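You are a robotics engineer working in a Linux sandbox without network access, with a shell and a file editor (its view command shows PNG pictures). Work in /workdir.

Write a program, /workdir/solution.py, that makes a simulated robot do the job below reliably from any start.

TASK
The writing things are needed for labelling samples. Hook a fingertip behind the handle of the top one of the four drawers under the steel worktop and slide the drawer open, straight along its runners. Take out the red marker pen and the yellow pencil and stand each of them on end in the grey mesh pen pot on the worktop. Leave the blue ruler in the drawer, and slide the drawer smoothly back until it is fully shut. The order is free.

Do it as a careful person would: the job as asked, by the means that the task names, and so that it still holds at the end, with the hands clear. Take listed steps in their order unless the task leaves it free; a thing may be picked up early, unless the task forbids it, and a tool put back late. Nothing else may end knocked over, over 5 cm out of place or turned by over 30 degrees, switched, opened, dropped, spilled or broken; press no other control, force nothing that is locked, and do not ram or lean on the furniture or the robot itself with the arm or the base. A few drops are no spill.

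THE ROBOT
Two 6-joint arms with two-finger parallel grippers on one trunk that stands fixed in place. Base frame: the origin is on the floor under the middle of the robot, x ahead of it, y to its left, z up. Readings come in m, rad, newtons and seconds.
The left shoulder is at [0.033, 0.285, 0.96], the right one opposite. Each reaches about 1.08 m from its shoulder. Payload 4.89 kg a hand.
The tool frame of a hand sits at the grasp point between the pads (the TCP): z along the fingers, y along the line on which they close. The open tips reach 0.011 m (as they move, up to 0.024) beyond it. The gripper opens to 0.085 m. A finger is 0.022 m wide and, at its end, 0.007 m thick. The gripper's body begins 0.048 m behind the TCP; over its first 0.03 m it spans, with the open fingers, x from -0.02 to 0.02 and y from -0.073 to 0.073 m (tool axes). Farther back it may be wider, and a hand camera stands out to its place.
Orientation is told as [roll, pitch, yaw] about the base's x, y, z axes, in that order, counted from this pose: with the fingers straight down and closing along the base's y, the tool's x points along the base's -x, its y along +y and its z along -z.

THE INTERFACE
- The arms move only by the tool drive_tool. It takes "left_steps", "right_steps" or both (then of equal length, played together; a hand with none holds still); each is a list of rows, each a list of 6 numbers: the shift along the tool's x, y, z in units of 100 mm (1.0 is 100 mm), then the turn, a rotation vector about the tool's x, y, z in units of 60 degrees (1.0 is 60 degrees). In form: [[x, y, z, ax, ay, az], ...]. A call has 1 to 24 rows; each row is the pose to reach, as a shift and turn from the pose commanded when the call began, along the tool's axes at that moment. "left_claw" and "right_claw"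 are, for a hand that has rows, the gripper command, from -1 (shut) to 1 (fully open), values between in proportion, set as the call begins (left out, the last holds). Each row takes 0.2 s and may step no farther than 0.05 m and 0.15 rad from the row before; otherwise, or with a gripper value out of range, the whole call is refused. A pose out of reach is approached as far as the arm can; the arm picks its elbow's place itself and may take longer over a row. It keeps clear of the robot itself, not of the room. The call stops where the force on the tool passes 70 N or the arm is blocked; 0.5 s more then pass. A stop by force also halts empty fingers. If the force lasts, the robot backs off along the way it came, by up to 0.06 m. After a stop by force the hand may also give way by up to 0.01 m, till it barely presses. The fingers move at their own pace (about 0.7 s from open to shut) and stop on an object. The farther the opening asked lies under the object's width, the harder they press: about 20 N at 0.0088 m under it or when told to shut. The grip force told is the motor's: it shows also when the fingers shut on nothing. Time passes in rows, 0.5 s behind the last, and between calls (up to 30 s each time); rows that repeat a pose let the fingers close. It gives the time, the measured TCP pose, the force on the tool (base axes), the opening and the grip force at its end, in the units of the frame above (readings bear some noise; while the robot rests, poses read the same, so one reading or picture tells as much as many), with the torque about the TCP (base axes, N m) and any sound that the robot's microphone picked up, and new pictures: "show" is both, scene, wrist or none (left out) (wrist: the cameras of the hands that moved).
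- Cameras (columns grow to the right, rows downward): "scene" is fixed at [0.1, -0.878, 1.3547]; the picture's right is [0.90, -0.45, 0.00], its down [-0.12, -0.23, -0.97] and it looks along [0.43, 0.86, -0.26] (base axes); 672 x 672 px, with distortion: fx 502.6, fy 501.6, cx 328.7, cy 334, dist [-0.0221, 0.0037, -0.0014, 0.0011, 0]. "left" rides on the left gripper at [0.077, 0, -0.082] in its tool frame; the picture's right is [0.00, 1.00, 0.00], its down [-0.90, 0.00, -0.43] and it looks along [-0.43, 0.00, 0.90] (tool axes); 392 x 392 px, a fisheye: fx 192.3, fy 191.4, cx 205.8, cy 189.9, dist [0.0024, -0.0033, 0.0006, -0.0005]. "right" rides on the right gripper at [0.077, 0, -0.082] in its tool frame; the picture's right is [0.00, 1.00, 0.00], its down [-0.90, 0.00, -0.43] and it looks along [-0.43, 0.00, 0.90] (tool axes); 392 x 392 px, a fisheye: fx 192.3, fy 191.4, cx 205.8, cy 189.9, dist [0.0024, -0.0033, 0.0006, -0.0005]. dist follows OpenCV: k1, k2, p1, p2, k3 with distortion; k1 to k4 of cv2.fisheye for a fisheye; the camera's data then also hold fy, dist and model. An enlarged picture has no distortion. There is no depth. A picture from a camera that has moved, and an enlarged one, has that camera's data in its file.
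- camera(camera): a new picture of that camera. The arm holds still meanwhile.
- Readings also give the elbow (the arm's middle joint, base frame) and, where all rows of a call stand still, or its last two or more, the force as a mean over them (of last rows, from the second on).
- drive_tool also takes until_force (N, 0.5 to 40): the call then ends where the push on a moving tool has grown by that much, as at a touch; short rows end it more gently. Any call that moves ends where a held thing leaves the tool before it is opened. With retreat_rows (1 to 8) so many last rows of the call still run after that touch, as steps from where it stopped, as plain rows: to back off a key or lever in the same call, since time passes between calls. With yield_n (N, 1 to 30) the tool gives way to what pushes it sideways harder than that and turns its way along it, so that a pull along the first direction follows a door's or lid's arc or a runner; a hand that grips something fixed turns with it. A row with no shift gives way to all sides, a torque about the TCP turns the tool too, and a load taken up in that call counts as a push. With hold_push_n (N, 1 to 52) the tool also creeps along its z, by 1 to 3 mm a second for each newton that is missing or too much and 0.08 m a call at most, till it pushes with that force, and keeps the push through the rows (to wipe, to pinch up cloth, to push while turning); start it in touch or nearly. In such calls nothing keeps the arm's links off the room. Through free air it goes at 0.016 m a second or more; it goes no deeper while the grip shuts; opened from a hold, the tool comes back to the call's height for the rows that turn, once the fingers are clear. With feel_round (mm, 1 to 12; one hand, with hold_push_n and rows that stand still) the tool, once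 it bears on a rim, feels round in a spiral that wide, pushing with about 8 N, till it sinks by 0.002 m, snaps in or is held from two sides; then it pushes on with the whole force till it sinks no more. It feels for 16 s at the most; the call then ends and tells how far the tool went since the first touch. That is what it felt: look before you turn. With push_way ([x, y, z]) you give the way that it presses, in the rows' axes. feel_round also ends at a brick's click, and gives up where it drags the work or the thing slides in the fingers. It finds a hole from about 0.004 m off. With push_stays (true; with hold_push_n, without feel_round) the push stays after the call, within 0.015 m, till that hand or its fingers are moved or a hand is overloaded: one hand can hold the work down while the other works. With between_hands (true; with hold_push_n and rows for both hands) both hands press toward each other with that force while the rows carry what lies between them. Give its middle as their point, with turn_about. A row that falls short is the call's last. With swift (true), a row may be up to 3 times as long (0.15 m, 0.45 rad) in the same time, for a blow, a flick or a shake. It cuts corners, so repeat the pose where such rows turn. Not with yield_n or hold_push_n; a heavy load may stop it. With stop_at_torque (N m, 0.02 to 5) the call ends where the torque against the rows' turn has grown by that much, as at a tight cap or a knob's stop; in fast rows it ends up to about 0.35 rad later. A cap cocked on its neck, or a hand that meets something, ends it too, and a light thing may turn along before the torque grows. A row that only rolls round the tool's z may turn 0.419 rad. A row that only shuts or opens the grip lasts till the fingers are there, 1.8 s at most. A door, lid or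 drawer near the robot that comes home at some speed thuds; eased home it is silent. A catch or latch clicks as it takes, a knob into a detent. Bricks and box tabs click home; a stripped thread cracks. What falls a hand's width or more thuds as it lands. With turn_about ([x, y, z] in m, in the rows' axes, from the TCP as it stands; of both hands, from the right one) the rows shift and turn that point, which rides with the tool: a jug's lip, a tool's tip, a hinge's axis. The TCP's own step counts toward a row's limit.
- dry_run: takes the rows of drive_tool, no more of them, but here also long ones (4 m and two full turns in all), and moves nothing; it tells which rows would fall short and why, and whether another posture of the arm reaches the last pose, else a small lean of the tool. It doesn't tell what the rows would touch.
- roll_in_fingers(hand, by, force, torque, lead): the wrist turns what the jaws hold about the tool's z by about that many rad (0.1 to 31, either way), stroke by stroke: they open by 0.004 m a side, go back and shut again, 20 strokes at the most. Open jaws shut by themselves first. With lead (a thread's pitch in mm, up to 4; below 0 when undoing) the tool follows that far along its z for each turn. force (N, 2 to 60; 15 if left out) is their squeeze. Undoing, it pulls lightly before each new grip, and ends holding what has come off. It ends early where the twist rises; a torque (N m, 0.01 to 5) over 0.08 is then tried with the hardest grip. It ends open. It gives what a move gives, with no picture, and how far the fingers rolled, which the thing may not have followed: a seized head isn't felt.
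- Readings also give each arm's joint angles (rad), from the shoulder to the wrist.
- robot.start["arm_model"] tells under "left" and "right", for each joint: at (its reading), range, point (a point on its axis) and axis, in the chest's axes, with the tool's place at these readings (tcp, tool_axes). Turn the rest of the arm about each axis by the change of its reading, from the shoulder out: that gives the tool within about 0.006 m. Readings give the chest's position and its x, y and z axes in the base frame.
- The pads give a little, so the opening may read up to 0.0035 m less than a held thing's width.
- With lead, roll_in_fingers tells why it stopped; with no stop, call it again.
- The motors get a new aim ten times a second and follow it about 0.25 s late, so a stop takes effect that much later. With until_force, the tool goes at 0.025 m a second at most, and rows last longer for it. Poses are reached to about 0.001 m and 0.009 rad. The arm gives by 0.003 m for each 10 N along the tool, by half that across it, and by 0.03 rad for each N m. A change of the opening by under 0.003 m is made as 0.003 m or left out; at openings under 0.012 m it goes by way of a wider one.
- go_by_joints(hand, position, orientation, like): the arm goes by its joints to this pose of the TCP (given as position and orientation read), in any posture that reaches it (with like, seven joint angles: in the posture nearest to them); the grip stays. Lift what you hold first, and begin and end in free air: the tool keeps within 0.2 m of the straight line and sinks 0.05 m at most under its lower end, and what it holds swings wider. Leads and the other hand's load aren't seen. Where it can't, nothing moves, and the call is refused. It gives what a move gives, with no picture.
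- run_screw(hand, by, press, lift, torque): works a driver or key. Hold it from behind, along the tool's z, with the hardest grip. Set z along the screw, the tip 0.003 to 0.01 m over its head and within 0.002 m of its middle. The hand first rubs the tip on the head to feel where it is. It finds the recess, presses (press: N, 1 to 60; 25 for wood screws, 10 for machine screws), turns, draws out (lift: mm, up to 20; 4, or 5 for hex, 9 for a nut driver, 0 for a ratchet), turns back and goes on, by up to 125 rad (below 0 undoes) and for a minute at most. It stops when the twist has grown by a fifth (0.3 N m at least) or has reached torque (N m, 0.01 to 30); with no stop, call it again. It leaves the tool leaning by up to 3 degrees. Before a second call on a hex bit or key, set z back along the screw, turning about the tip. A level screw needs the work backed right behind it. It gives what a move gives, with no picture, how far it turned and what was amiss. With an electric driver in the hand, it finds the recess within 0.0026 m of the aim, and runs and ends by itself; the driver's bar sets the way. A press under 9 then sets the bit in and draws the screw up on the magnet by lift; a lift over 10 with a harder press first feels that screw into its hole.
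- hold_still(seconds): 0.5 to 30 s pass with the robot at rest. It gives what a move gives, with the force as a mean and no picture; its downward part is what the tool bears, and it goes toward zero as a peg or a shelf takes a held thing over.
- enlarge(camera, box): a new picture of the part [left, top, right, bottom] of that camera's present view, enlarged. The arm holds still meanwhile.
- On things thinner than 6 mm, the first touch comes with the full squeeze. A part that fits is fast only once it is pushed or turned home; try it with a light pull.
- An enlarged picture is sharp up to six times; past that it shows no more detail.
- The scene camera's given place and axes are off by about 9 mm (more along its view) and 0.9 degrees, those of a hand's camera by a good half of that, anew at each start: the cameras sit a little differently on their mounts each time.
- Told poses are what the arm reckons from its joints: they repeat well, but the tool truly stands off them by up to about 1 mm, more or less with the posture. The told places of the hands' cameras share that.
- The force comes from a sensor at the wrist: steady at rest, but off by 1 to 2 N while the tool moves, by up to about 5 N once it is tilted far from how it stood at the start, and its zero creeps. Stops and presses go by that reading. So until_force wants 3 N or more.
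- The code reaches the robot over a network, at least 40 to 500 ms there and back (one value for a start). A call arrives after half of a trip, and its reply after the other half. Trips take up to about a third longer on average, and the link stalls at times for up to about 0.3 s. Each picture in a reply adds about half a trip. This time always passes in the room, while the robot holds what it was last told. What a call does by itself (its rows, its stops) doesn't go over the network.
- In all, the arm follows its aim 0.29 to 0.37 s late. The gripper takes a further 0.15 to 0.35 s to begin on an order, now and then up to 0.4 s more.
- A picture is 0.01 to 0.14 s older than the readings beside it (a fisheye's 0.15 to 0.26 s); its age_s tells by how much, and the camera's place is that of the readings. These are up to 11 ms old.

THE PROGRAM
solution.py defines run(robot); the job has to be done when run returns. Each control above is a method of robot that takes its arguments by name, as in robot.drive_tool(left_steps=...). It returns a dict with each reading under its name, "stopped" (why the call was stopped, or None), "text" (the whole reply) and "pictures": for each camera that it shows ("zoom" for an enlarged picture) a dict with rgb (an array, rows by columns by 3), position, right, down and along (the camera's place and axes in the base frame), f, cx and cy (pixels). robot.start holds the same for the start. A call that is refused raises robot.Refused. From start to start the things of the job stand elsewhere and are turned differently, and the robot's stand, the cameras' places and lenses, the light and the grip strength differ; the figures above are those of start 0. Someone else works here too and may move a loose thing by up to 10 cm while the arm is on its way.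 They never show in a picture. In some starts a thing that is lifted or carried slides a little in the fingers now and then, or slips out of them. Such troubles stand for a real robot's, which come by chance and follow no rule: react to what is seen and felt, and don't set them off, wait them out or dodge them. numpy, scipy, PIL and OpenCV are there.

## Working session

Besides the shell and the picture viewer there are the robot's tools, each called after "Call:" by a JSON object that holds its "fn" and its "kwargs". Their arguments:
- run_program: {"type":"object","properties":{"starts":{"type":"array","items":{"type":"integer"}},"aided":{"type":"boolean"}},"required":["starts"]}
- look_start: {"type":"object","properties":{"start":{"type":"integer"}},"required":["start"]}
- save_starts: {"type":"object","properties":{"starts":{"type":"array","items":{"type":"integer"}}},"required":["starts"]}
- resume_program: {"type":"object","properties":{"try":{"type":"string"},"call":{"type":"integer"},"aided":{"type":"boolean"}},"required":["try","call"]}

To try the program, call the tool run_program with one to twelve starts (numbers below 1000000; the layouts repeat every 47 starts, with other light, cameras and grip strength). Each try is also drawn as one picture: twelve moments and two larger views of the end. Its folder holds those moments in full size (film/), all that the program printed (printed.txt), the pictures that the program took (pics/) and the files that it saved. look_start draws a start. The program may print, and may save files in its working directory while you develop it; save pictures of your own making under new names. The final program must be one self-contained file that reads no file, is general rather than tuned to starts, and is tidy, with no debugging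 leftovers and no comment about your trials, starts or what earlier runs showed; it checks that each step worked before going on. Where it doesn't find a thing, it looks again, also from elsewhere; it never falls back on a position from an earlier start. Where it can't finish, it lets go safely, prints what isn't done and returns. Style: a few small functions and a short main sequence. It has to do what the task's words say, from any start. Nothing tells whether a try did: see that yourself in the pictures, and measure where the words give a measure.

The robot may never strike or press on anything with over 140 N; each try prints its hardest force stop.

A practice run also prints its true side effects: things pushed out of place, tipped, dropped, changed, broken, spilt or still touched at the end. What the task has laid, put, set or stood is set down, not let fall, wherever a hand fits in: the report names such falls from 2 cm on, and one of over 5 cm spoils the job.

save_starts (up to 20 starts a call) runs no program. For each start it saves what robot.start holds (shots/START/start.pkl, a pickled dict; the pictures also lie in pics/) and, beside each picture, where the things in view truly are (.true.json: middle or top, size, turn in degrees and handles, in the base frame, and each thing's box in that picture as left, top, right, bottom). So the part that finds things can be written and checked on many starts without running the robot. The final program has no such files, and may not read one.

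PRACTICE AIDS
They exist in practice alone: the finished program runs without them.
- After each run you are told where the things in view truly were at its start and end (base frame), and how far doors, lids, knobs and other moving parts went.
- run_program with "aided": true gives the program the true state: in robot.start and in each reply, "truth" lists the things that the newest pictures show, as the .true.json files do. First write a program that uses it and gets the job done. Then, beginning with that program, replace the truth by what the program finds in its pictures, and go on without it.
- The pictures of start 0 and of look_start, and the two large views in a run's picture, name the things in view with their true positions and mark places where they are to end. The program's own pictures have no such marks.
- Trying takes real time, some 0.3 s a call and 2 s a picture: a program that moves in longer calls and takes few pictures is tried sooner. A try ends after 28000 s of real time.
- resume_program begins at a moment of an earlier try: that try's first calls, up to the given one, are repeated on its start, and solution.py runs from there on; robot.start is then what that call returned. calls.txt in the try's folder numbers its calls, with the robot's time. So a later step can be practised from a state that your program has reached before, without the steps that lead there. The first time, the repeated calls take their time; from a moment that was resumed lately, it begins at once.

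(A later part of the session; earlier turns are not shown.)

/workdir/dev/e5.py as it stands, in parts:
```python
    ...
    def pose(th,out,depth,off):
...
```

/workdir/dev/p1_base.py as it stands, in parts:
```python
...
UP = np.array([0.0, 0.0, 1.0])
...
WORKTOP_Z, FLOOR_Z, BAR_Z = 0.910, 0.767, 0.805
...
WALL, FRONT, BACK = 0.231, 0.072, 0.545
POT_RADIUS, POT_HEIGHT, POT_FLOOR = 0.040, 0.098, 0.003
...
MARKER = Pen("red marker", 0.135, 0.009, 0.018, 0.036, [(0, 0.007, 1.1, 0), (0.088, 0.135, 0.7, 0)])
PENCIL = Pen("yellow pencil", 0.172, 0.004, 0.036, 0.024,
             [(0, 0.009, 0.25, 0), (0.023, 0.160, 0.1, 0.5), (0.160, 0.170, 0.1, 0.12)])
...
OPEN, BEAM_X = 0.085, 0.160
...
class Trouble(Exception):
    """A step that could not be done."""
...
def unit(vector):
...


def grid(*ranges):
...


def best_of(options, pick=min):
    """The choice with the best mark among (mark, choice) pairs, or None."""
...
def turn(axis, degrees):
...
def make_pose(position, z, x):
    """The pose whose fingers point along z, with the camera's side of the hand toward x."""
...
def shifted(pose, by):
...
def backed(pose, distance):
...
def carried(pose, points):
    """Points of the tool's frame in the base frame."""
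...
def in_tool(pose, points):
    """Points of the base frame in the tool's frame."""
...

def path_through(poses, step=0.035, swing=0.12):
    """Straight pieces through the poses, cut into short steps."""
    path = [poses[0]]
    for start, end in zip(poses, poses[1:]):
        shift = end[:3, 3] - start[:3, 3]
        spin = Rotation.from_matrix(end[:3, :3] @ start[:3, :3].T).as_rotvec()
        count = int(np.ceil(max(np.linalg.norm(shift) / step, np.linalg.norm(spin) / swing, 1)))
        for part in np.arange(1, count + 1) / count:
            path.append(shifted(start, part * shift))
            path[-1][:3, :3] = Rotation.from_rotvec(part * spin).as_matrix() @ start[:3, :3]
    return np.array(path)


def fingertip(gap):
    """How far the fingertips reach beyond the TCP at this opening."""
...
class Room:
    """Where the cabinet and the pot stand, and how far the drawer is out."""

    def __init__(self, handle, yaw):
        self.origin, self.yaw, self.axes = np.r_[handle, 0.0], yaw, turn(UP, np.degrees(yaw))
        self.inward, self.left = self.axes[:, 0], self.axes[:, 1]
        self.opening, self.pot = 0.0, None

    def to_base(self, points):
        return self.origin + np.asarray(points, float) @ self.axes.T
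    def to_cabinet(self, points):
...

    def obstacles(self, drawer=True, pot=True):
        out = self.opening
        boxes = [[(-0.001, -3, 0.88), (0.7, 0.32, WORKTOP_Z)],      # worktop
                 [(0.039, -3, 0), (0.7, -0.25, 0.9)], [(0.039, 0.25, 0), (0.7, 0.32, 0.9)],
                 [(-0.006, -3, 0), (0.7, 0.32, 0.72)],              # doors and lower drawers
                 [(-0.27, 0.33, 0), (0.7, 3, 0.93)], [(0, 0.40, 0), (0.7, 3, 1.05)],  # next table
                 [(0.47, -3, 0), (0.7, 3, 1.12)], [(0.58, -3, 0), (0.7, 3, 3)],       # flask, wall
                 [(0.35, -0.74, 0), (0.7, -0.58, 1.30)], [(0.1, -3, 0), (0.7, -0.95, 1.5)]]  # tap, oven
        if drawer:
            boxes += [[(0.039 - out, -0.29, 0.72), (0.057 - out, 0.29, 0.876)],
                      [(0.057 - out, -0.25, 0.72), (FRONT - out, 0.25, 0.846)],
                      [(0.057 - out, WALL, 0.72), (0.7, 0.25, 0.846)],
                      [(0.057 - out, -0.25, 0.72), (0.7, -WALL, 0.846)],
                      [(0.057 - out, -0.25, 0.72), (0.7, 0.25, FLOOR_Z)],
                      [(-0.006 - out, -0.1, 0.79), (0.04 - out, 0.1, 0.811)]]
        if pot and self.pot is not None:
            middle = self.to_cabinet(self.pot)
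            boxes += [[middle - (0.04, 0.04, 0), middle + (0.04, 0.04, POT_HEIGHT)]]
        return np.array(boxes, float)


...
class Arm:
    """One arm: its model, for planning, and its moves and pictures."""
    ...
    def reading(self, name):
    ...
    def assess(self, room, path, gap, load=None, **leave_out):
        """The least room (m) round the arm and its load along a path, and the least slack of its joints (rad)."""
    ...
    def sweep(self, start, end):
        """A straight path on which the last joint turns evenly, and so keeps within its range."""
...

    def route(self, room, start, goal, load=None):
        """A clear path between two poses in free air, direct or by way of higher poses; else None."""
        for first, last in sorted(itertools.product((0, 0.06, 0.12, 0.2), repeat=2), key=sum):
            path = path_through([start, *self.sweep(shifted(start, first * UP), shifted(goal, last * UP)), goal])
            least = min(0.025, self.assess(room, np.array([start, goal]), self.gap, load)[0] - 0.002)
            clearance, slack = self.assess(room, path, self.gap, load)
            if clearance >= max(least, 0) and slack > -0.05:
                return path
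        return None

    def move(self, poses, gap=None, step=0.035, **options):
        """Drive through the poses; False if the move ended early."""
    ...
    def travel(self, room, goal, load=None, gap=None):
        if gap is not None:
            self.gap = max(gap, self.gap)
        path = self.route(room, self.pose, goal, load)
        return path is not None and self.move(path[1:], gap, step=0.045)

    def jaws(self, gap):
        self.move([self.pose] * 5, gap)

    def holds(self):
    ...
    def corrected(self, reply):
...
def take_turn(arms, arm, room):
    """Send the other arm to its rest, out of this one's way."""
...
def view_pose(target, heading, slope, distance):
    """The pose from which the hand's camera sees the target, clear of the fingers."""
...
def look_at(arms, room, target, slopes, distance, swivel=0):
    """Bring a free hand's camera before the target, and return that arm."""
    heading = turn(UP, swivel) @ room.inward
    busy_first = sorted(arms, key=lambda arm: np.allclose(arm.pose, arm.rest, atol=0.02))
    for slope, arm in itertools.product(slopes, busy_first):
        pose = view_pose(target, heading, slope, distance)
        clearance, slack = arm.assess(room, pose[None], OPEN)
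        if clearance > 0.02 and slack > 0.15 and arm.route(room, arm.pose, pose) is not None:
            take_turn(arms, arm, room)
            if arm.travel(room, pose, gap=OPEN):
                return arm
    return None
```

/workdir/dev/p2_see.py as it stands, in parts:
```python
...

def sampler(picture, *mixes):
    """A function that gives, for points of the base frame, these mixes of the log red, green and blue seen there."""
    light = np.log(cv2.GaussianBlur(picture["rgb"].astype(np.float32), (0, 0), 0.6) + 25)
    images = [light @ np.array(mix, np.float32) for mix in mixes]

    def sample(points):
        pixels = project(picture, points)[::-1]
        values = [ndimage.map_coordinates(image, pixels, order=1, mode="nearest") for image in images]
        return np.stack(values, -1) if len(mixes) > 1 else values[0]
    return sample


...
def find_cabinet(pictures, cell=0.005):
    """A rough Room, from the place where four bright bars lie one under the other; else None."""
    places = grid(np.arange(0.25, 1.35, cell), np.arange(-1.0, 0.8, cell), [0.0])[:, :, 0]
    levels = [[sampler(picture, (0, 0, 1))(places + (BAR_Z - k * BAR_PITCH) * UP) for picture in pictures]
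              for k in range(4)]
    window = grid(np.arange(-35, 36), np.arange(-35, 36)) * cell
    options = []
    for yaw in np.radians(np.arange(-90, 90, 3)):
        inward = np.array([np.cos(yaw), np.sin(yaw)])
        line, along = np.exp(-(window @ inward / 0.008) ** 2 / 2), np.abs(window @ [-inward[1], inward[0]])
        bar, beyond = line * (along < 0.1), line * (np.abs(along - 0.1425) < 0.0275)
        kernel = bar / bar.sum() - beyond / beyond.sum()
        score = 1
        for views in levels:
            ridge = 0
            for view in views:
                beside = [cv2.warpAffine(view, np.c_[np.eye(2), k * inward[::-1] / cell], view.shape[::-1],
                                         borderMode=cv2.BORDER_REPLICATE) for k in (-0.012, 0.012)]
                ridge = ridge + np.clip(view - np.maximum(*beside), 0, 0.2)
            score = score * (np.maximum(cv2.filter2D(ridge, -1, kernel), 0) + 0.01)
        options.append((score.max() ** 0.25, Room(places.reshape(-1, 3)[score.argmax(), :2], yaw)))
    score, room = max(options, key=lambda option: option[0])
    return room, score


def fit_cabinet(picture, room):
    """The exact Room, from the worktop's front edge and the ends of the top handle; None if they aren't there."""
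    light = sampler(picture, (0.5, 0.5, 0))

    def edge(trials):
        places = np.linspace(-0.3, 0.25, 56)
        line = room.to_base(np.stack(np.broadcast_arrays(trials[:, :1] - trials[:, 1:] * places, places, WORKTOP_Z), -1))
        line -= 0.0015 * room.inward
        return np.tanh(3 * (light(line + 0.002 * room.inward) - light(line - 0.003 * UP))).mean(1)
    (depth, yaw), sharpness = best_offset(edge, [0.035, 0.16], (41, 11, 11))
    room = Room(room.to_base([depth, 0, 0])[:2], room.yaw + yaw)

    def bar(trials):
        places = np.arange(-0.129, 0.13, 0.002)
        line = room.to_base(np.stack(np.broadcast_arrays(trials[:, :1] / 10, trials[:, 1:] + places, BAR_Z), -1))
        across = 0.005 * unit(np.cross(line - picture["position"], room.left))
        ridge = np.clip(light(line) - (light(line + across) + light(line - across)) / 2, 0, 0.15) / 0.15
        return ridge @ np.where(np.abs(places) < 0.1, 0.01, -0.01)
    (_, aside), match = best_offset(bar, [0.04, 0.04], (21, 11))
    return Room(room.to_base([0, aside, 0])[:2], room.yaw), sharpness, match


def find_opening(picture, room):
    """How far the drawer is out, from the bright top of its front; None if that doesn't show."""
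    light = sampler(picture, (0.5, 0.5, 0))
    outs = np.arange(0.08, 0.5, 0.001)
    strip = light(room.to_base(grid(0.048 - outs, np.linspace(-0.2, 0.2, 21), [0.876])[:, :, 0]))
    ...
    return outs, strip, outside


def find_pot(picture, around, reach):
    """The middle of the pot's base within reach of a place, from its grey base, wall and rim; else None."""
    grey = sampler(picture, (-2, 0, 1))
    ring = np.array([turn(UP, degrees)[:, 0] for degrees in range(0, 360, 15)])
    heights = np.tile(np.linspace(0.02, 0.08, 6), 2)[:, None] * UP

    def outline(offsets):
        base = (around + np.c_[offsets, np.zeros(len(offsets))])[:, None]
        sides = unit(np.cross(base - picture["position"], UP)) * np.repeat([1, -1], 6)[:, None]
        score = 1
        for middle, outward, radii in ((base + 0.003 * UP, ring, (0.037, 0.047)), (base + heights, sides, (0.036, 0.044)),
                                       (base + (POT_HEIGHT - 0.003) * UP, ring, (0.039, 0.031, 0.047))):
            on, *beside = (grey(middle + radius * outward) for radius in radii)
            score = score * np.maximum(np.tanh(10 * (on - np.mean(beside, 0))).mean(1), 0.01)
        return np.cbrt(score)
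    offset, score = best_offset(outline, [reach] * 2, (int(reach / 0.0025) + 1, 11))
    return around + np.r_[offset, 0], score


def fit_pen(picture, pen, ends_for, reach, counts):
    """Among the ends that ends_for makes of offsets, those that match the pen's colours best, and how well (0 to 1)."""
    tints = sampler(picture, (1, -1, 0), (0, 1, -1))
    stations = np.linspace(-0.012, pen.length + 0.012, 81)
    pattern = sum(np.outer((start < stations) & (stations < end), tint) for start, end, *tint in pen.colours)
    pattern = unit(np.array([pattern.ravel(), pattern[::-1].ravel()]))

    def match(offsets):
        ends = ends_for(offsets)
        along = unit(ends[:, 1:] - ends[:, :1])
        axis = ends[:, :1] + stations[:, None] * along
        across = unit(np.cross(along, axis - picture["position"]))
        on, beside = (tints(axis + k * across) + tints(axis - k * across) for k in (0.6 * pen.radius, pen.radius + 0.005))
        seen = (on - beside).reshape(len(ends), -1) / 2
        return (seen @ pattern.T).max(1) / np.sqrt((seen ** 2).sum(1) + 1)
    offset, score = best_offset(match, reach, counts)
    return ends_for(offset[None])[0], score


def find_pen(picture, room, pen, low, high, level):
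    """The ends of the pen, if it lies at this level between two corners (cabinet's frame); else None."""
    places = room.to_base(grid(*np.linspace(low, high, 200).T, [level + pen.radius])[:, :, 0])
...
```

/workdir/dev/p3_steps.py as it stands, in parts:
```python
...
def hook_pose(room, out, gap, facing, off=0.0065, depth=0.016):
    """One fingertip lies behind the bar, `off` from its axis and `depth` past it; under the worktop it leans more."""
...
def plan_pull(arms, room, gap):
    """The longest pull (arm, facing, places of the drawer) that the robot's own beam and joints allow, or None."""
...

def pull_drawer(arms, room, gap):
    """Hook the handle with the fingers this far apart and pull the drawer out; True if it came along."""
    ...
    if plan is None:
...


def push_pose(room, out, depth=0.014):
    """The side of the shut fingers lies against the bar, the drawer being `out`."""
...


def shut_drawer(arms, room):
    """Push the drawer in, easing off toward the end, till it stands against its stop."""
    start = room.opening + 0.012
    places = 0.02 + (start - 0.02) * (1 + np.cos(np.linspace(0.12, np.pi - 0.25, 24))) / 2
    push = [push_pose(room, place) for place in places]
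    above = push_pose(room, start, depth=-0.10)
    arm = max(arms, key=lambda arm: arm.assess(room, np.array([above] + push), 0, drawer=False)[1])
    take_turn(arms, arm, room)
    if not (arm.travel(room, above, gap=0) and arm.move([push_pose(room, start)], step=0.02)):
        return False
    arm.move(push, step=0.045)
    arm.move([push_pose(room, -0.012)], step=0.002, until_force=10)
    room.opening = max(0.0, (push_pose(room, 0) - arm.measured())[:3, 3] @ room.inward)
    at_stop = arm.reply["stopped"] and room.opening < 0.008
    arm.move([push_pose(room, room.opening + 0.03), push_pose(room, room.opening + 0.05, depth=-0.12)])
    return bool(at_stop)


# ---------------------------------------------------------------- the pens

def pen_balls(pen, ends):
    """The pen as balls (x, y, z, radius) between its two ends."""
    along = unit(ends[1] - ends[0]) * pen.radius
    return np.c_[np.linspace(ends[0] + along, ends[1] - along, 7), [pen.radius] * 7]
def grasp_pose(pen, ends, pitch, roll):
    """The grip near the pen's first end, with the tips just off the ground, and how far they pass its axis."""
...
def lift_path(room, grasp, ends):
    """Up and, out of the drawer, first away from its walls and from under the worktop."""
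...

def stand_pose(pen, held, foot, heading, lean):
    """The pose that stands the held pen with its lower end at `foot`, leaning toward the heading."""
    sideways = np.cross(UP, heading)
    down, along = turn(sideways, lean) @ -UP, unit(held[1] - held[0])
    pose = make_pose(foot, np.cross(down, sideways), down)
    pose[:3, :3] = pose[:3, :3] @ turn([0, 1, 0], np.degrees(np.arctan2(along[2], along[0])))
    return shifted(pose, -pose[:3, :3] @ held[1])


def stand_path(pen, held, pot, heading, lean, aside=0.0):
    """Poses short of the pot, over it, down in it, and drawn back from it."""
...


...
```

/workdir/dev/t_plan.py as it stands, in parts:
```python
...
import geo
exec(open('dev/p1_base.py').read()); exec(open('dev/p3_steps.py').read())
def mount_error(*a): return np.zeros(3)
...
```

```bash
cd /workdir; python3 - <<'E'
s=open('dev/p1_base.py').read()
s=s.replace('''    """Where the cabinet and the pot stand, and how far the drawer is out."""''','''    """Where the cabinet and the pot stand, how far the drawer is out and how high the pot is filled."""''')
s=s.replace("self.opening, self.pot = 0.0, None","self.opening, self.pot, self.pot_top = 0.0, None, POT_HEIGHT")
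s=s.replace('''    def obstacles(self''','''    def drawer_middle(self):
        return self.to_base([(FRONT - self.opening) / 2, 0, FLOOR_Z])

    def obstacles(self''')
s=s.replace('''            middle = self.to_cabinet(self.pot)
            boxes += [[middle - (0.04, 0.04, 0), middle + (0.04, 0.04, POT_HEIGHT)]]''','''            middle, half = self.to_cabinet(self.pot), max(POT_RADIUS, 0.4 * self.pot_top)
            boxes += [[middle - (half, half, 0), middle + (half, half, self.pot_top)]]''')
s=s.replace('''        for first, last in sorted(itertools.product((0, 0.06, 0.12, 0.2), repeat=2), key=sum):
            path = path_through([start, *self.sweep(shifted(start, first * UP), shifted(goal, last * UP)), goal])
            least = min(0.025, self.assess(room, np.array([start, goal]), self.gap, load)[0] - 0.002)
            clearance, slack = self.assess(room, path, self.gap, load)
            if clearance >= max(least, 0) and slack > -0.05:
                return path
        return None
''','''        here, there = (self.assess(room, pose[None], self.gap, load)[0] for pose in (self.pose, goal))
        for first, last in sorted(itertools.product((0, 0.06, 0.12, 0.2), repeat=2), key=sum):
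            middle = self.sweep(shifted(self.pose, first * UP), shifted(goal, last * UP))
            path = path_through([self.pose, *middle, goal])
            clearance, slack = self.assess(room, path, self.gap, load)
            if clearance > min(0.025, here - 0.002, max(there - 0.002, 0)) and slack > -0.05:
                return path
        return None
''').replace("def route(self, room, start, goal, load=None):","def route(self, room, goal, load=None):").replace('"""A clear path between two poses in free air, direct or by way of higher poses; else None."""','"""A clear path to a pose in free air, direct or by way of higher poses; else None."""')
s=s.replace("self.route(room, self.pose, goal, load)","self.route(room, goal, load)").replace("arm.route(room, arm.pose, pose)","arm.route(room, pose)")
s=s.replace('''    def jaws(self, gap):
        self.move([self.pose] * 5, gap)
''','''    def feel(self, pose, force=3, step=0.002):
        """Creep toward the pose till something is touched."""
        self.move([pose], step=step, until_force=force)

    def jaws(self, gap):
        self.move([self.pose] * 5, gap)
''')
s=s.replace('''    """Bring a free hand's camera before the target, and return that arm."""''','''    """A picture of the target by whichever hand can get there, or None."""''').replace('''            if arm.travel(room, pose, gap=OPEN):
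                return arm
''','''            if arm.travel(room, pose, gap=OPEN):
                return arm.picture()
''')
open('dev/p1_base.py','w').write(s)

s=open('dev/p2_see.py').read()
s=s.replace('''    score, room = max(options, key=lambda option: option[0])
    return room, score
''','''    return best_of([option for option in options if option[0] > 0.03], max)
''')
s=s.replace("    return Room(room.to_base([0, aside, 0])[:2], room.yaw), sharpness, match\n","    return Room(room.to_base([0, aside, 0])[:2], room.yaw) if sharpness > 0.4 and match > 0.6 else None\n")
a=s.index('def find_opening');s=s[:a]+'''def find_pot(picture, around, reach):
    """The middle of the pot's base within reach of a place, from its grey base, wall and rim; else None."""
    distance = np.linalg.norm(picture["position"] - around - POT_HEIGHT / 2 * UP)
    grey = sampler(picture, (-2, 0, 1), blur=max(0.6, 0.2 / distance))
    ring = np.array([turn(UP, degrees)[:, 0] for degrees in range(0, 360, 15)])
    heights = np.tile(np.linspace(0.02, 0.08, 6), 2)[:, None] * UP

    def outline(offsets):
        base = (around * (1, 1, 0) + np.c_[offsets, np.full(len(offsets), WORKTOP_Z)])[:, None]
        sides = unit(np.cross(base - picture["position"], UP)) * np.repeat([1, -1], 6)[:, None]
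        rim = base + (POT_HEIGHT - 0.003) * UP + 0.039 * ring
        off_rim = 0.007 * unit(np.cross(rim - picture["position"], np.cross(UP, ring)))
        contrasts = [grey(base + 0.003 * UP + 0.037 * ring) - grey(base + 0.003 * UP + 0.047 * ring),
                     grey(base + heights + 0.036 * sides) - grey(base + heights + 0.044 * sides),
                     grey(rim) - (grey(rim + off_rim) + grey(rim - off_rim)) / 2]
        return np.cbrt(np.prod([np.maximum(np.tanh(10 * each).mean(1), 0.01) for each in contrasts], 0))
    offset, score = best_offset(outline, [reach] * 2, (int(reach / 0.0025) + 1, 11))
    return np.r_[around[:2] + offset, WORKTOP_Z] if score > 0.58 else None


def fit_pen(picture, pen, ends_for, reach, counts, hidden=-0.012, doubt=lambda offsets: 0):
    """Of the ends that ends_for makes of offsets, those that match the pen's colours best, and the match (0 to 1)."""
    tints = sampler(picture, (1, -1, 0), (0, 1, -1))
    stations = np.linspace(hidden, pen.length + 0.012, 81)
    patterns = unit(np.array([sum(np.outer((start < way) & (way < end), tint) for start, end, *tint in pen.colours).ravel()
                              for way in (stations, pen.length - stations)]))

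    def match(offsets):
        ends = ends_for(offsets)
        along = unit(ends[:, 1:] - ends[:, :1])
        axis = ends[:, :1] + stations[:, None] * along
        across = unit(np.cross(along, axis - picture["position"]))
        on, beside = (tints(axis + k * across) + tints(axis - k * across) for k in (0.6 * pen.radius, pen.radius + 0.005))
        seen = (on - beside).reshape(len(ends), -1) / 2
        return (seen @ patterns.T).max(1) / np.sqrt((seen ** 2).sum(1) + 1) - doubt(offsets)
    offset, score = best_offset(match, reach, counts)
    return score, ends_for(offset[None])[0]


def find_pen(picture, room, pen, level):
    """The ends of the pen, if it lies on the drawer's floor or on the worktop, as the level says; else None."""
    corners = [(FRONT - room.opening, -WALL), (0.15, WALL)] if level == FLOOR_Z else [(0, -0.5), (0.55, 0.3)]
    places = room.to_base(grid(*np.linspace(*corners, 200).T, [level + pen.radius])[:, :, 0])
    tint = sampler(picture, (1, -1, 0) if pen is MARKER else (0, 1, -1))(places)
    tint -= ndimage.median_filter(tint, 21)
    blobs, count = ndimage.label(tint > 0.1)
    strongest = 1 + np.argsort(-ndimage.sum(tint, blobs, np.arange(1, count + 1)))[:4]
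    fits = []
    for blob, shift in itertools.product(strongest, (-0.035, 0.035)):
        middle = places[blobs == blob].mean(0)
        x, y, _ = np.linalg.svd(places[blobs == blob] - middle, full_matrices=False)[2][0]

        def lying(offsets):
            yaw = np.arctan2(y, x) + offsets[:, 2]
            along = np.c_[np.cos(yaw), np.sin(yaw), 0 * yaw]
            centre = middle + (shift + offsets[:, :1]) * along + offsets[:, 1:2] * np.cross(UP, along)
            return centre[:, None] + along[:, None] * [[-pen.length / 2], [pen.length / 2]]
        fits.append(fit_pen(picture, pen, lying, [0.035, 0.003, 0.15], (11, 7, 7)))
    return best_of([fit for fit in fits if fit[0] > 0.6], max)


def pen_in_hand(picture, pose, pen, gripped):
    """The ends (tool's frame) of the held pen, which may have swung down or slid out since it was gripped; else None."""
    pad = gripped[0] + pen.grip * unit(gripped[1] - gripped[0])

    def moved(offsets):
        pitch = np.radians(pitch_of(gripped) + np.abs(offsets[:, 0]))
        along = np.c_[np.cos(pitch), 0 * pitch, np.sin(pitch)][:, None]
        spans = np.abs(offsets[:, 1, None, None]) + np.array([[-pen.grip], [pen.length - pen.grip]])
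        return carried(pose, pad * (1, 0, 1) + offsets[:, 2, None, None] * np.array([0, 1, 0]) + spans * along)
    score, ends = fit_pen(picture, pen, moved, [105, 0.03, 0.002], (23, 9, 7), hidden=pen.grip + 0.016,
                          doubt=lambda offsets: np.abs(offsets) @ (0.0005, 2, 0))
    return in_tool(pose, ends) if score > 0.55 else None


def pen_in_pot(picture, pen, pot):
    """The ends of the pen, if it stands on the pot's floor and rises through its mouth; else None."""
    def standing(offsets):
        across = offsets.reshape(-1, 2, 2)
        across = across / np.maximum(1, np.linalg.norm(across, axis=2, keepdims=True) / (POT_RADIUS - pen.radius))
        foot, mouth = (pot + np.c_[across[:, k], np.full(len(across), z)] for k, z in enumerate((POT_FLOOR, POT_HEIGHT)))
        return np.stack([foot, foot + pen.length * unit(mouth - foot)], 1)
    score, ends = fit_pen(picture, pen, standing, [0.035] * 4, (9, 5, 5))
    return ends if score > 0.45 else None


'''
s=s.replace('def sampler(picture, *mixes):','def sampler(picture, *mixes, blur=0.6):').replace('(0, 0), 0.6) + 25)\n    images','(0, 0), blur) + 25)\n    images')
open('dev/p2_see.py','w').write(s)

s=open('dev/p1_base.py').read()
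s=s.replace('''def path_through(''','''def pitch_of(held):
    """The angle (degrees) by which a held pen points out of the tool's x toward its z."""
    along = held[1] - held[0]
    return np.degrees(np.arctan2(along[2], along[0]))


def path_through(''')
open('dev/p1_base.py','w').write(s)

s=open('dev/p3_steps.py').read()
a=s.index('def pull_drawer');b=s.index('def push_pose')
s=s[:a]+'''def pull_drawer(arms, room, gap, plan):
    """Hook the handle with the fingers this far apart and pull; True if the drawer still drags at the end."""
    arm, facing, places = plan
    above, near, behind = (hook_pose(room, room.opening, gap, facing, 0.012, depth) for depth in (-0.07, -0.015, 0.016))
    take_turn(arms, arm, room)
    if not arm.travel(room, above, gap=gap):
        return False
    if not (arm.move([near]) and arm.move([behind], step=0.004, until_force=6)):
        arm.move([above])
        return False
    arm.move([hook_pose(room, place, gap, facing) for place in places], step=0.045)
    drag = arm.reading("wrist_force") @ room.inward
    room.opening = places[-1] - (arm.pose - hook_pose(room, places[-1], gap, facing))[:3, 3] @ room.inward
    arm.move([hook_pose(room, room.opening, gap, facing, 0.011, depth) for depth in (0.016, -0.11)], step=0.02)
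    return drag - arm.reading("wrist_force") @ room.inward > 2


def open_drawer(arms, room):
    """Pull the drawer as far out as there is room for, at the last with the fingers nearer together."""
    for _ in range(3):
        plans = ((gap, plan_pull(arms, room, gap)) for gap in (OPEN, 0.035))
        if all(pull_drawer(arms, room, gap, plan) for gap, plan in plans if plan) and room.opening > 0.2:
            return
        if room.opening > 0:
            shut_drawer(arms, room)
    raise Trouble("the drawer did not come along")


'''+s[b:]
a=s.index('def shut_drawer');b=s.index('# ---------------------------------------------------------------- the pens')
s=s[:a]+'''def shut_drawer(arms, room):
    """Push the drawer in, easing off toward the end, till it stands against its stop."""
    for _ in range(3):
        start = room.opening + 0.014
        places = 0.02 + max(start - 0.02, 0) * (1 + np.cos(np.linspace(0.12, np.pi - 0.25, 24))) / 2
        push = [push_pose(room, place) for place in places]
        above = push_pose(room, start, depth=-0.10)
        arm = max(arms, key=lambda arm: arm.assess(room, np.array([above] + push), 0, drawer=False)[1])
        take_turn(arms, arm, room)
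        if not (arm.travel(room, above, gap=0) and arm.move([push_pose(room, start)], step=0.02)):
            continue
        if arm.move(push, step=0.045):
            arm.feel(push_pose(room, -0.012), force=10)
        room.opening = max(0.0, (push_pose(room, 0) - arm.pose)[:3, 3] @ room.inward)
        at_stop = arm.reply["stopped"] and room.opening < 0.008
        arm.move([push_pose(room, room.opening + 0.03), push_pose(room, room.opening + 0.05, depth=-0.12)])
        if at_stop:
            room.opening = 0.0
            return
    raise Trouble("the drawer was not felt at its stop")


'''+s[b:]
s='''# ---------------------------------------------------------------- looking round

def locate_cabinet(arms):
    """Find the drawers roughly from afar, if need be from other places, and then exactly from close by."""
    pictures, nothing = [arm.corrected(arm.robot.start) for arm in arms], Room((3.0, 0.0), 0.0)
    for aside, ahead in ((0.25, 0.3), (0.4, 0.0), (0.2, 0.6), (0.3, 0.15)):
        rough = find_cabinet(pictures)
        if rough is not None:
            take_turn(arms, None, rough)
            picture = look_at(arms, rough, rough.to_base([0, 0, 0.85]), (55, 45, 35), 0.32)
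            room = picture and fit_cabinet(picture, rough)
            if room:
                return room
        for arm in arms:
            arm.travel(rough or nothing, make_pose([0.42, aside * arm.sign, 1.27], [ahead, 0, -1], [-1, 0, 0]))
        pictures = [arm.picture() for arm in arms]
    raise Trouble("the drawers were not found")


def locate_pot(arms, room, swivel=0):
    """Look for the pot, first where it last stood, and return a picture that shows it."""
    views = [(room.to_base([0.2, aside, 0.95]), 0.42) for aside in (-0.24, -0.05, -0.4, 0.15)]
    if room.pot is not None:
        views.insert(0, (room.pot + 0.08 * UP, 0.27))
    for target, distance in views:
        picture = look_at(arms, room, target, (45, 35, 25), distance, swivel)
        pot = picture and find_pot(picture, target, 0.75 * distance)
        if pot is not None:
            room.pot = pot
            return picture
    raise Trouble("the pot was not found")


def locate_pen(arms, room, pen):
    """The ends of the pen, looked for all over the drawer and then, in case it fell there, on the worktop."""
    views = [(room.drawer_middle(), (75, 65, 55), 0.40)]
    views += [(room.to_base([-0.03, aside, FLOOR_Z]), (50, 40, 60), 0.32) for aside in (0.1, -0.1)]
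    views += [(room.to_base([0.2, aside, WORKTOP_Z]), (60, 50, 40), 0.40) for aside in (0.0, -0.3)]
    for target, slopes, distance in views:
        picture = look_at(arms, room, target, slopes, distance)
        ends = picture and find_pen(picture, room, pen, target[2])
        if ends is not None:
            return ends
    raise Trouble("it was not found")


'''+s
s=s.replace('''    down, along = turn(sideways, lean) @ -UP, unit(held[1] - held[0])
''','''    down = turn(sideways, lean) @ -UP
''').replace("np.degrees(np.arctan2(along[2], along[0])))","pitch_of(held))").replace("def stand_pose(pen, held,","def stand_pose(held,")
a=s.index('def stand_path')
s=s[:a]+'''def stand_path(room, pen, held, heading, lean, spot=0.0):
    """Poses from which the pot is seen beside the pen, over the pot, down in it, and drawn back from it."""
    slant = np.tan(np.radians(lean))
    foot = room.pot + spot + (POT_FLOOR + pen.radius * abs(slant)) * UP - heading * POT_HEIGHT / 2 * slant
    down = stand_pose(held, foot, heading, lean)
    sight = view_pose(room.pot + (room.pot_top - 0.045) * UP + 0.08 * np.cross(UP, heading), heading, 45, 0.27)
    return [sight, shifted(down, (room.pot_top + 0.016) * UP), down, backed(down, 0.08)]


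def plan_stand(arm, room, pen, held):
    """The best (cost, heading, lean) with which this arm can stand the held pen in the pot, or None."""
    outward = unit((room.pot - arm.shoulder) * (1, 1, 0))
    liked = 12 if pen is MARKER else 5
    options = []
    for swivel, lean in itertools.product((0, -20, 20), (-6, 0, 5, 12, 18)):
        heading = turn(UP, swivel) @ outward
        path = np.array(stand_path(room, pen, held, heading, lean))
        clearance, slack = arm.assess(room, path, pen.jaws, pot=False)
        if clearance > 0.008 and slack > 0:
            slope = np.degrees(np.arcsin(-path[2, 2, 2]))
            cost = abs(lean - liked) / 10 + abs(swivel) / 60 + max(0, 20 - slope) / 15
            options.append((cost + max(0, 0.03 - clearance) * 60 + max(0, 0.4 - slack) * 5, heading, lean))
    return min(options, key=lambda option: option[0], default=None)


def plan_grasp(arms, room, pen, ends, missed):
    """The best (arm, ends in order, pitch, roll) to take the pen, away from places where it was missed; or None."""
    options = []
    for arm, pitch in itertools.product(arms, (-10, 0, 8, 15, 25, 35)):
        stand = plan_stand(arm, room, pen, in_tool(grasp_pose(pen, ends, pitch, 0)[0], ends))
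        for turned, roll in itertools.product((ends, ends[::-1]), (0, -4, 4, -8, 8, -14, 14)):
            grasp, bite = grasp_pose(pen, turned, pitch, roll)
            misses = sum(np.linalg.norm(turned[0] - place) < 0.02 for place in missed)
            if bite < 0.2 * pen.radius or misses > 1 or (pen is PENCIL and pitch > 25):
                continue
            down = arm.assess(room, path_through([backed(grasp, 0.10), grasp], 0.015), pen.jaws)
            up = arm.assess(room, path_through(lift_path(room, grasp, turned), 0.02), 2 * pen.radius)
            clearance, slack = np.minimum(down, up)
            if clearance > 0.003 and slack > 0:
                cost = (abs(pitch) / 10 + abs(roll) / 3) * PENCIL.radius / pen.radius + 2 * misses
                cost += max(0, 0.012 - clearance) * 300 + max(0, 0.4 - slack) * 5
                options.append((cost + (stand[0] if stand else 20), (arm, turned, pitch, roll)))
    return best_of(options)


def nudge_pose(edge, toward, lean, facing):
    """The shut fingers lean `toward` a side, and the lowest edge of their tips is at `edge`."""
    z = turn(np.cross(UP, toward), lean) @ -UP
    lowest = 0.011 * np.cross(np.cross(UP, toward), -z)
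    return make_pose(edge - lowest - fingertip(0) * z, z, facing * toward)


def plan_nudge(arms, room, pen, ends):
    """The best (arm, poses) to draw the pen sideways toward the drawer's middle, or None."""
    middle = room.drawer_middle() if ends[0, 2] < WORKTOP_Z else room.to_base([0.15, 0, 0])
    sideways = np.cross(UP, unit(ends[1] - ends[0]))
    sideways *= np.sign(sideways @ (middle - ends.mean(0)))
    options = []
    for arm, part, behind, lean, facing in itertools.product(arms, (0.25, 0.5, 0.75), (0.016, 0.008, 0, -0.004),
                                                             (12, 25, 40, 55), (1, -1)):
        edge = ends[0] + part * (ends[1] - ends[0]) - pen.radius * UP - (pen.radius + behind) * sideways
        down = nudge_pose(edge, unit(sideways + unit((middle - edge) * (1, 1, 0))), lean, facing)
        over, drawn = shifted(down, (2 * pen.radius + 0.006) * UP), shifted(down, 0.08 * sideways)
        poses = [backed(over, 0.09), over, down, drawn, backed(shifted(drawn, 0.01 * UP), 0.12)]
        clearance, slack = arm.assess(room, path_through(poses, 0.02), 0)
        if clearance > 0.003 and slack > 0.05:
            options.append((lean / 30 - 150 * behind + abs(part - 0.5) - min(slack, 0.4) * 5, (arm, poses)))
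    return best_of(options)


def nudge_pen(arms, room, pen, ends):
    """Draw a pen that can't be gripped where it lies into the open, with the fingertips behind it or on it."""
    plan = plan_nudge(arms, room, pen, ends)
    if plan is None:
        raise Trouble("it lies out of reach")
    arm, (above, over, down, drawn, clear) = plan
    take_turn(arms, arm, room)
    if arm.travel(room, above, gap=0):
        if arm.move([over], step=0.005, until_force=4):
            arm.feel(shifted(down, -0.002 * UP))
            arm.move([shifted(pose, max(0.002, arm.pose[2, 3] - down[2, 3] - 0.001) * UP) for pose in (down, drawn)],
                     step=0.004, until_force=15)
        arm.move([backed(shifted(arm.pose, 0.01 * UP), 0.12)])


def take_pen(arms, room, pen, plan):
    """Go over the pen, look once more, grip and lift it. Returns its ends in the tool's frame, or None."""
    arm, ends, pitch, roll = plan
    take_turn(arms, arm, room)
    if not arm.travel(room, backed(grasp_pose(pen, ends, pitch, roll)[0], 0.10), gap=pen.jaws):
        return None
    seen = find_pen(arm.picture(), room, pen, FLOOR_Z if ends[0, 2] < WORKTOP_Z else WORKTOP_Z)
    if seen is None:
        return None
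    seen = min(seen, seen[::-1], key=lambda each: np.abs(each - ends).sum())
    if np.linalg.norm(seen - ends, axis=1).max() > 0.015:
        return None
    grasp = grasp_pose(pen, seen, pitch, roll)[0]
    if arm.move([backed(grasp, 0.06), backed(grasp, 0.025)], step=0.02):
        arm.feel(backed(grasp, -0.004))
    if arm.pose[2, 3] > grasp[2, 3] + 0.004:
        arm.move([backed(grasp, 0.10)])
        return None
    arm.move([shifted(arm.pose, 0.001 * UP)])
    arm.jaws(0)
    gripped, lift = in_tool(arm.pose, seen), lift_path(room, arm.pose, seen)[1:]
    if not arm.move(lift, step=0.02):
        arm.move([pose for pose in lift[:-1] if pose[2, 3] > arm.pose[2, 3] - 0.005] + lift[-1:], step=0.02)
    return gripped if arm.holds() else None


def firmly_held(arm, picture, pen, gripped):
    """The pen's ends in the tool's frame, if it still sits about as it was gripped; else None."""
    held = pen_in_hand(picture, arm.pose, pen, gripped) if arm.holds() else None
    return held if held is not None and np.linalg.norm(held - gripped, axis=1).max() < 0.025 else None


def free_spot(picture, room, heading):
    """The offset from the pot's middle that keeps farthest from the marker, if that stands there."""
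    marker = pen_in_pot(picture, MARKER, room.pot) if room.pot_top > POT_HEIGHT else None
    if marker is None:
        return np.zeros(3)
    spots = [0.022 * np.sin(angle) * np.cross(UP, heading) + 0.015 * np.cos(angle) * heading
             for angle in np.radians(range(0, 360, 30))]
    return max(spots, key=lambda spot: np.linalg.norm((np.linspace(*marker) - room.pot - spot)[:, :2], axis=1).min())


def stand_pen(arm, room, pen, gripped):
    """Carry the held pen to the pot, lower it to the floor there and, if pen and pot are as they should be, let go."""
    for _ in range(4):
        held = firmly_held(arm, arm.picture(), pen, gripped)
        plan = held is not None and plan_stand(arm, room, pen, held)
        if not plan or not arm.travel(room, stand_path(room, pen, held, *plan[1:])[0], pen_balls(pen, held)):
            return
        picture = arm.picture()
        pot, held = find_pot(picture, room.pot, 0.14), firmly_held(arm, picture, pen, gripped)
        if pot is None or held is None:
            return
        moved, room.pot = np.linalg.norm(pot - room.pot) > 0.02, pot
        _, over, down, _ = stand_path(room, pen, held, *plan[1:], free_spot(picture, room, plan[1]))
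        if moved or not arm.travel(room, over, pen_balls(pen, held)):
            continue
        still = firmly_held(arm, arm.picture(), pen, gripped)
        if still is None or np.linalg.norm(still - held, axis=1).max() > 0.012:
            continue
        arm.move([over])
        arm.feel(shifted(down, -0.006 * UP), step=0.005)
        pot = find_pot(arm.picture(), room.pot, 0.06)
        if not arm.holds() or arm.pose[2, 3] < down[2, 3] + 0.015:
            arm.jaws(pen.jaws)
            arm.move([backed(arm.pose, 0.08)], step=0.01)
            return
        arm.move([over], step=0.02)


def lay_pen(arm, room, pen, gripped):
    """Lay a held pen down in the drawer's middle; one that hangs from the fingers swings flat as its end lands."""
    held = pen_in_hand(arm.picture(), arm.pose, pen, gripped)
    held = gripped if held is None else held
    pitch = np.clip(pitch_of(held), 0, 35)
    droop = np.radians(pitch_of(held) - pitch)
    options = []
    for aside, yaw in itertools.product((0, -0.06, 0.06), range(0, 360, 30)):
        along = turn(UP, yaw) @ room.inward
        middle = room.drawer_middle() + aside * room.left + pen.radius * UP
        down = grasp_pose(pen, middle + np.outer((-0.5, 0.5), pen.length * along), pitch, 0)[0]
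        near = shifted(down, pen.length * (along * (1 - np.cos(droop)) + np.sin(droop) * UP) + 0.025 * UP)
        poses = [shifted(near, 0.1 * UP), near, down, backed(down, 0.1)]
        clearance, slack = arm.assess(room, path_through(poses), pen.jaws)
        if clearance > 0.005 and slack > 0:
            options.append((5 * abs(aside) - 20 * min(clearance, 0.02) - min(slack, 0.8), poses))
    for _, (above, near, down, _) in sorted(options, key=lambda option: option[0])[:6]:
        if arm.holds() and arm.travel(room, above, pen_balls(pen, held)):
            arm.move([near], step=0.02)
            arm.feel(down, force=5, step=0.005)
            arm.jaws(pen.jaws)
            arm.move([backed(arm.pose, 0.1)], step=0.02)
    if arm.holds():
        raise Trouble("it could not be laid down")


def pot_pen(arms, room, pen):
    """Bring one pen into the pot, starting over whenever it is missed, slips or sits badly."""
    missed = []
    for _ in range(10):
        ends = locate_pen(arms, room, pen)
        plan = plan_grasp(arms, room, pen, ends, missed)
        if plan is None:
            nudge_pen(arms, room, pen, ends)
            continue
        arm, gripped = plan[0], take_pen(arms, room, pen, plan)
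        if gripped is None:
            missed.append(plan[1][0])
            continue
        stand_pen(arm, room, pen, gripped)
        if arm.holds():
            lay_pen(arm, room, pen, gripped)
            locate_pot(arms, room)
        elif any(pen_in_pot(locate_pot(arms, room, swivel), pen, room.pot) is not None for swivel in (0, -25)):
            room.pot_top = max(room.pot_top, pen.length + 0.005)
            return
    raise Trouble("it got away too often")


# ---------------------------------------------------------------- the job

def run(robot):
    arms = [Arm(robot, "left"), Arm(robot, "right")]

    def attempt(name, step, *args):
        try:
            if any(arm.holds() for arm in arms):
                raise Trouble("a hand is not free")
            return step(arms, *args) or True
        except (Trouble, robot.Refused) as trouble:
            print(f"Not done: {name} ({trouble}).")

    room = attempt("the whole job", locate_cabinet)
    if room is None:
        return
    if attempt("the whole job", locate_pot, room) and attempt("the whole job", open_drawer, room):
        for pen in (MARKER, PENCIL):
            attempt(f"standing the {pen.name} in the pot", pot_pen, room, pen)
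        attempt("shutting the drawer", shut_drawer, room)
    attempt("moving the hands clear", take_turn, None, room)
'''
open('dev/p3_steps.py','w').write(s)
E
cat > dev/p9_log.py <<'E'

import pickle as _pickle, sys as _sys, time as _time
class _Log:
    def __init__(s): s.lines=[]; s.pics=[]; s.n=0; s.known={}; s.T={}; s.scores=[]
    def attach(s,robot): s.robot=robot; s.start=robot.start; s.Refused=robot.Refused; s.last=robot.start; s.t0=_time.time()
    def say(s,*a): s.lines.append('      # '+' '.join(str(x) for x in a))
    def __getattr__(s,name):
        def call(**kw):
            s.n+=1
            if s.n>900 or _time.time()-s.t0>1200: raise SystemExit('call cap')
            r=getattr(s.robot,name)(**kw)
            f=_sys._getframe(1);who=[]
            while f and f.f_code.co_name not in('run','_run'): who.append(f.f_code.co_name);f=f.f_back
            who='<'.join(w for w in who if w not in('move','picture','attempt','pot_pen','<genexpr>','<listcomp>'))
            line='%3d %s %s'%(s.n,name,who)
            if 'left_position' in r: s.last=r
            if name=='hold_still': return r
            if name=='drive_tool':
                side='left' if 'left_steps' in kw else 'right'
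                line+=' %s n=%d t=%.1f p=%s F=%s gap=%.4f'%(side,len(kw[side+'_steps']),r['time'],r[side+'_position'],r[side+'_wrist_force'],r[side+'_finger_gap'])
                if r['stopped']: line+=' STOP '+r['stopped'][:90]
                for k in r:
                    if 'reach' in k or 'heard' in k or 'short' in k: line+=' !!%s %s'%(k,r[k])
            if r.get('pictures'):
                s.T={t['name']:t for t in r.get('truth') or []}
                for c,p in r['pictures'].items(): s.pics.append(dict(n=s.n,who=who,kw=kw,pic=p,truth=r.get('truth'),state={k:v for k,v in s.last.items() if k.startswith(('left_','right_','time'))}))
                for t in s.T.values():
                    if t['name'] in('pen pot','marker pen','pencil') and s.known.get(t['name'])!=(t['centre'],t['yaw'],t['tilt']):
                        s.known[t['name']]=(t['centre'],t['yaw'],t['tilt']);line+=' [%s %s yaw %s z %s]'%(t['name'],t['centre'],t['yaw'],t['foot_top_z'])
            s.lines.append(line)
            return r
        return call
LOG=_Log()
def _short(x):
    if isinstance(x,np.ndarray): return np.round(x,4).tolist() if x.size<10 else 'pose'
    if isinstance(x,dict): return 'pic'
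    if isinstance(x,(tuple,list)): return [_short(y) for y in x]
    if isinstance(x,Arm): return x.side
    if isinstance(x,Room): return [_short(x.origin),round(float(np.degrees(x.yaw)),2)]
    if isinstance(x,(float,np.floating)): return round(float(x),4)
    return x
def _trace(name):
    f=globals().get(name)
    if f is None: return
    def g(*a,**k):
        LOG.scores=[];r=f(*a,**k);pens=[x for x in a if isinstance(x,Pen)];extra=''
        if name.startswith(('find_','pen_in','fit_cab')):
            if LOG.scores: extra=' score '+(' '.join('%.2f'%v for v in LOG.scores) if name=='fit_cabinet' else '%.2f'%max(LOG.scores))
            t=LOG.T.get('pen pot' if name=='find_pot' else 'none' if not pens else 'marker pen' if pens[0] is MARKER else 'pencil')
            if t and name=='pen_in_hand':
                c=in_tool(a[1],np.array([t['centre']]))[0];extra+=' TRUEMOVE %s'%np.round((c-a[3].mean(0))*1000).tolist()
                if r is not None: extra+=' SEENMOVE %s'%np.round((r.mean(0)-a[3].mean(0))*1000).tolist()
            elif t and r is not None: extra+=' ERR %.0f'%(1000*np.linalg.norm((r.reshape(-1,3).mean(0)-t['centre'])[:2]))
        LOG.say(name,[x.name for x in pens],'->',str(_short(r))[:200]+extra);return r
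    g.__code__=g.__code__.replace(co_name='move');globals()[name]=g
_bo=best_offset
def best_offset(*a,**k):
    r=_bo(*a,**k);LOG.scores.append(r[1]);return r
for _n in 'mount_error find_cabinet fit_cabinet find_pot find_pen plan_grasp take_pen stand_pen pull_drawer shut_drawer pen_in_hand pen_in_pot nudge_pen lay_pen plan_nudge free_spot'.split(): _trace(_n)
_run=run
def run(robot):
    LOG.attach(robot)
    try: _run(LOG)
    finally:
        open('log.txt','w').write('\n'.join(LOG.lines)+'\n');_pickle.dump(LOG.pics,open('pics.pkl','wb'))
E
cat > dev/mk.sh <<'E'
cd /workdir; cat dev/p1_base.py dev/p2_see.py dev/p3_steps.py $( [ "$1" = final ] || echo dev/p9_log.py ) > solution.py; python3 -c "import ast;ast.parse(open('solution.py').read())"; wc -l solution.py
E
sh dev/mk.sh
```

```text
955 solution.py
```

Call:
{"fn": "run_program", "kwargs": {"starts": [11,12,13], "aided": true}}

```text
start 11: the program ran to its end; ended at 135 s after 52 calls; force stops 0; side effects: none; picture: runs/012_start11/film.png
truly, at the start (base frame, m): top sink unit drawer middle [0.825, -0.086, 0.787], slid to 0.0 (shut 0.0, open 0.475); pen pot middle [0.931, -0.244, 0.959], turned 99.0 degrees
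truly, at the end (base frame, m): top sink unit drawer middle [0.825, -0.086, 0.787], slid to -0.0 (shut 0.0, open 0.475); marker pen middle [0.737, -0.282, 0.777], turned 2.0 degrees; pen pot middle [0.931, -0.244, 0.959], turned 99.0 degrees; pencil middle [0.873, 0.117, 0.771], turned -164.0 degrees
truly, parts that move: top sink unit drawer slides from 0 (shut) to 475 (open) mm: 0 at the start, 0 to 349.8 on the way, -0 at the end; second sink unit drawer slides from 0 (shut) to 475 (open) mm: 0 at the start, 0 to 0 on the way, 0 at the end; third sink unit drawer slides from 0 (shut) to 475 (open) mm: 0 at the start, 0 to 0 on the way, 0 at the end
Not done: standing the red marker in the pot (it was not found).
Not done: standing the yellow pencil in the pot (it lies out of reach).

start 12: the program ran to its end; ended at 788 s after 424 calls; force stops 0; side effects: none; picture: runs/012_start12/film.png
truly, at the start (base frame, m): top sink unit drawer middle [1.025, 0.014, 0.787], slid to 0.0 (shut 0.0, open 0.475); pen pot middle [1.068, -0.151, 0.959], turned 166.0 degrees
truly, at the end (base frame, m): top sink unit drawer middle [1.025, 0.014, 0.787], slid to -0.0 (shut 0.0, open 0.475); marker pen middle [1.082, -0.148, 0.979], turned -172.0 degrees; pen pot middle [1.068, -0.151, 0.959], turned 166.0 degrees; pencil middle [1.049, 0.011, 0.771], turned 90.0 degrees
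truly, parts that move: top sink unit drawer slides from 0 (shut) to 475 (open) mm: 0 at the start, 0 to 461.1 on the way, -0 at the end; second sink unit drawer slides from 0 (shut) to 475 (open) mm: 0 at the start, 0 to 0 on the way, 0 at the end; third sink unit drawer slides from 0 (shut) to 475 (open) mm: 0 at the start, 0 to 0 on the way, 0 at the end
Not done: standing the yellow pencil in the pot (it got away too often).

start 13: the program ran to its end; ended at 163 s after 72 calls; force stops 0; side effects: none; picture: runs/012_start13/film.png
truly, at the start (base frame, m): top sink unit drawer middle [0.925, 0.014, 0.787], slid to 0.0 (shut 0.0, open 0.475); pen pot middle [0.728, -0.194, 0.959], turned 162.0 degrees
truly, at the end (base frame, m): top sink unit drawer middle [0.925, 0.014, 0.787], slid to -0.0 (shut 0.0, open 0.475); pen pot middle [0.728, -0.194, 0.959], turned 163.0 degrees; pencil middle [0.743, -0.193, 0.985], turned -176.0 degrees
truly, parts that move: top sink unit drawer slides from 0 (shut) to 475 (open) mm: 0 at the start, 0 to 451.2 on the way, -0 at the end; second sink unit drawer slides from 0 (shut) to 475 (open) mm: 0 at the start, 0 to 0 on the way, 0 at the end; third sink unit drawer slides from 0 (shut) to 475 (open) mm: 0 at the start, 0 to 0 on the way, 0 at the end
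Not done: standing the red marker in the pot (it was not found).
```

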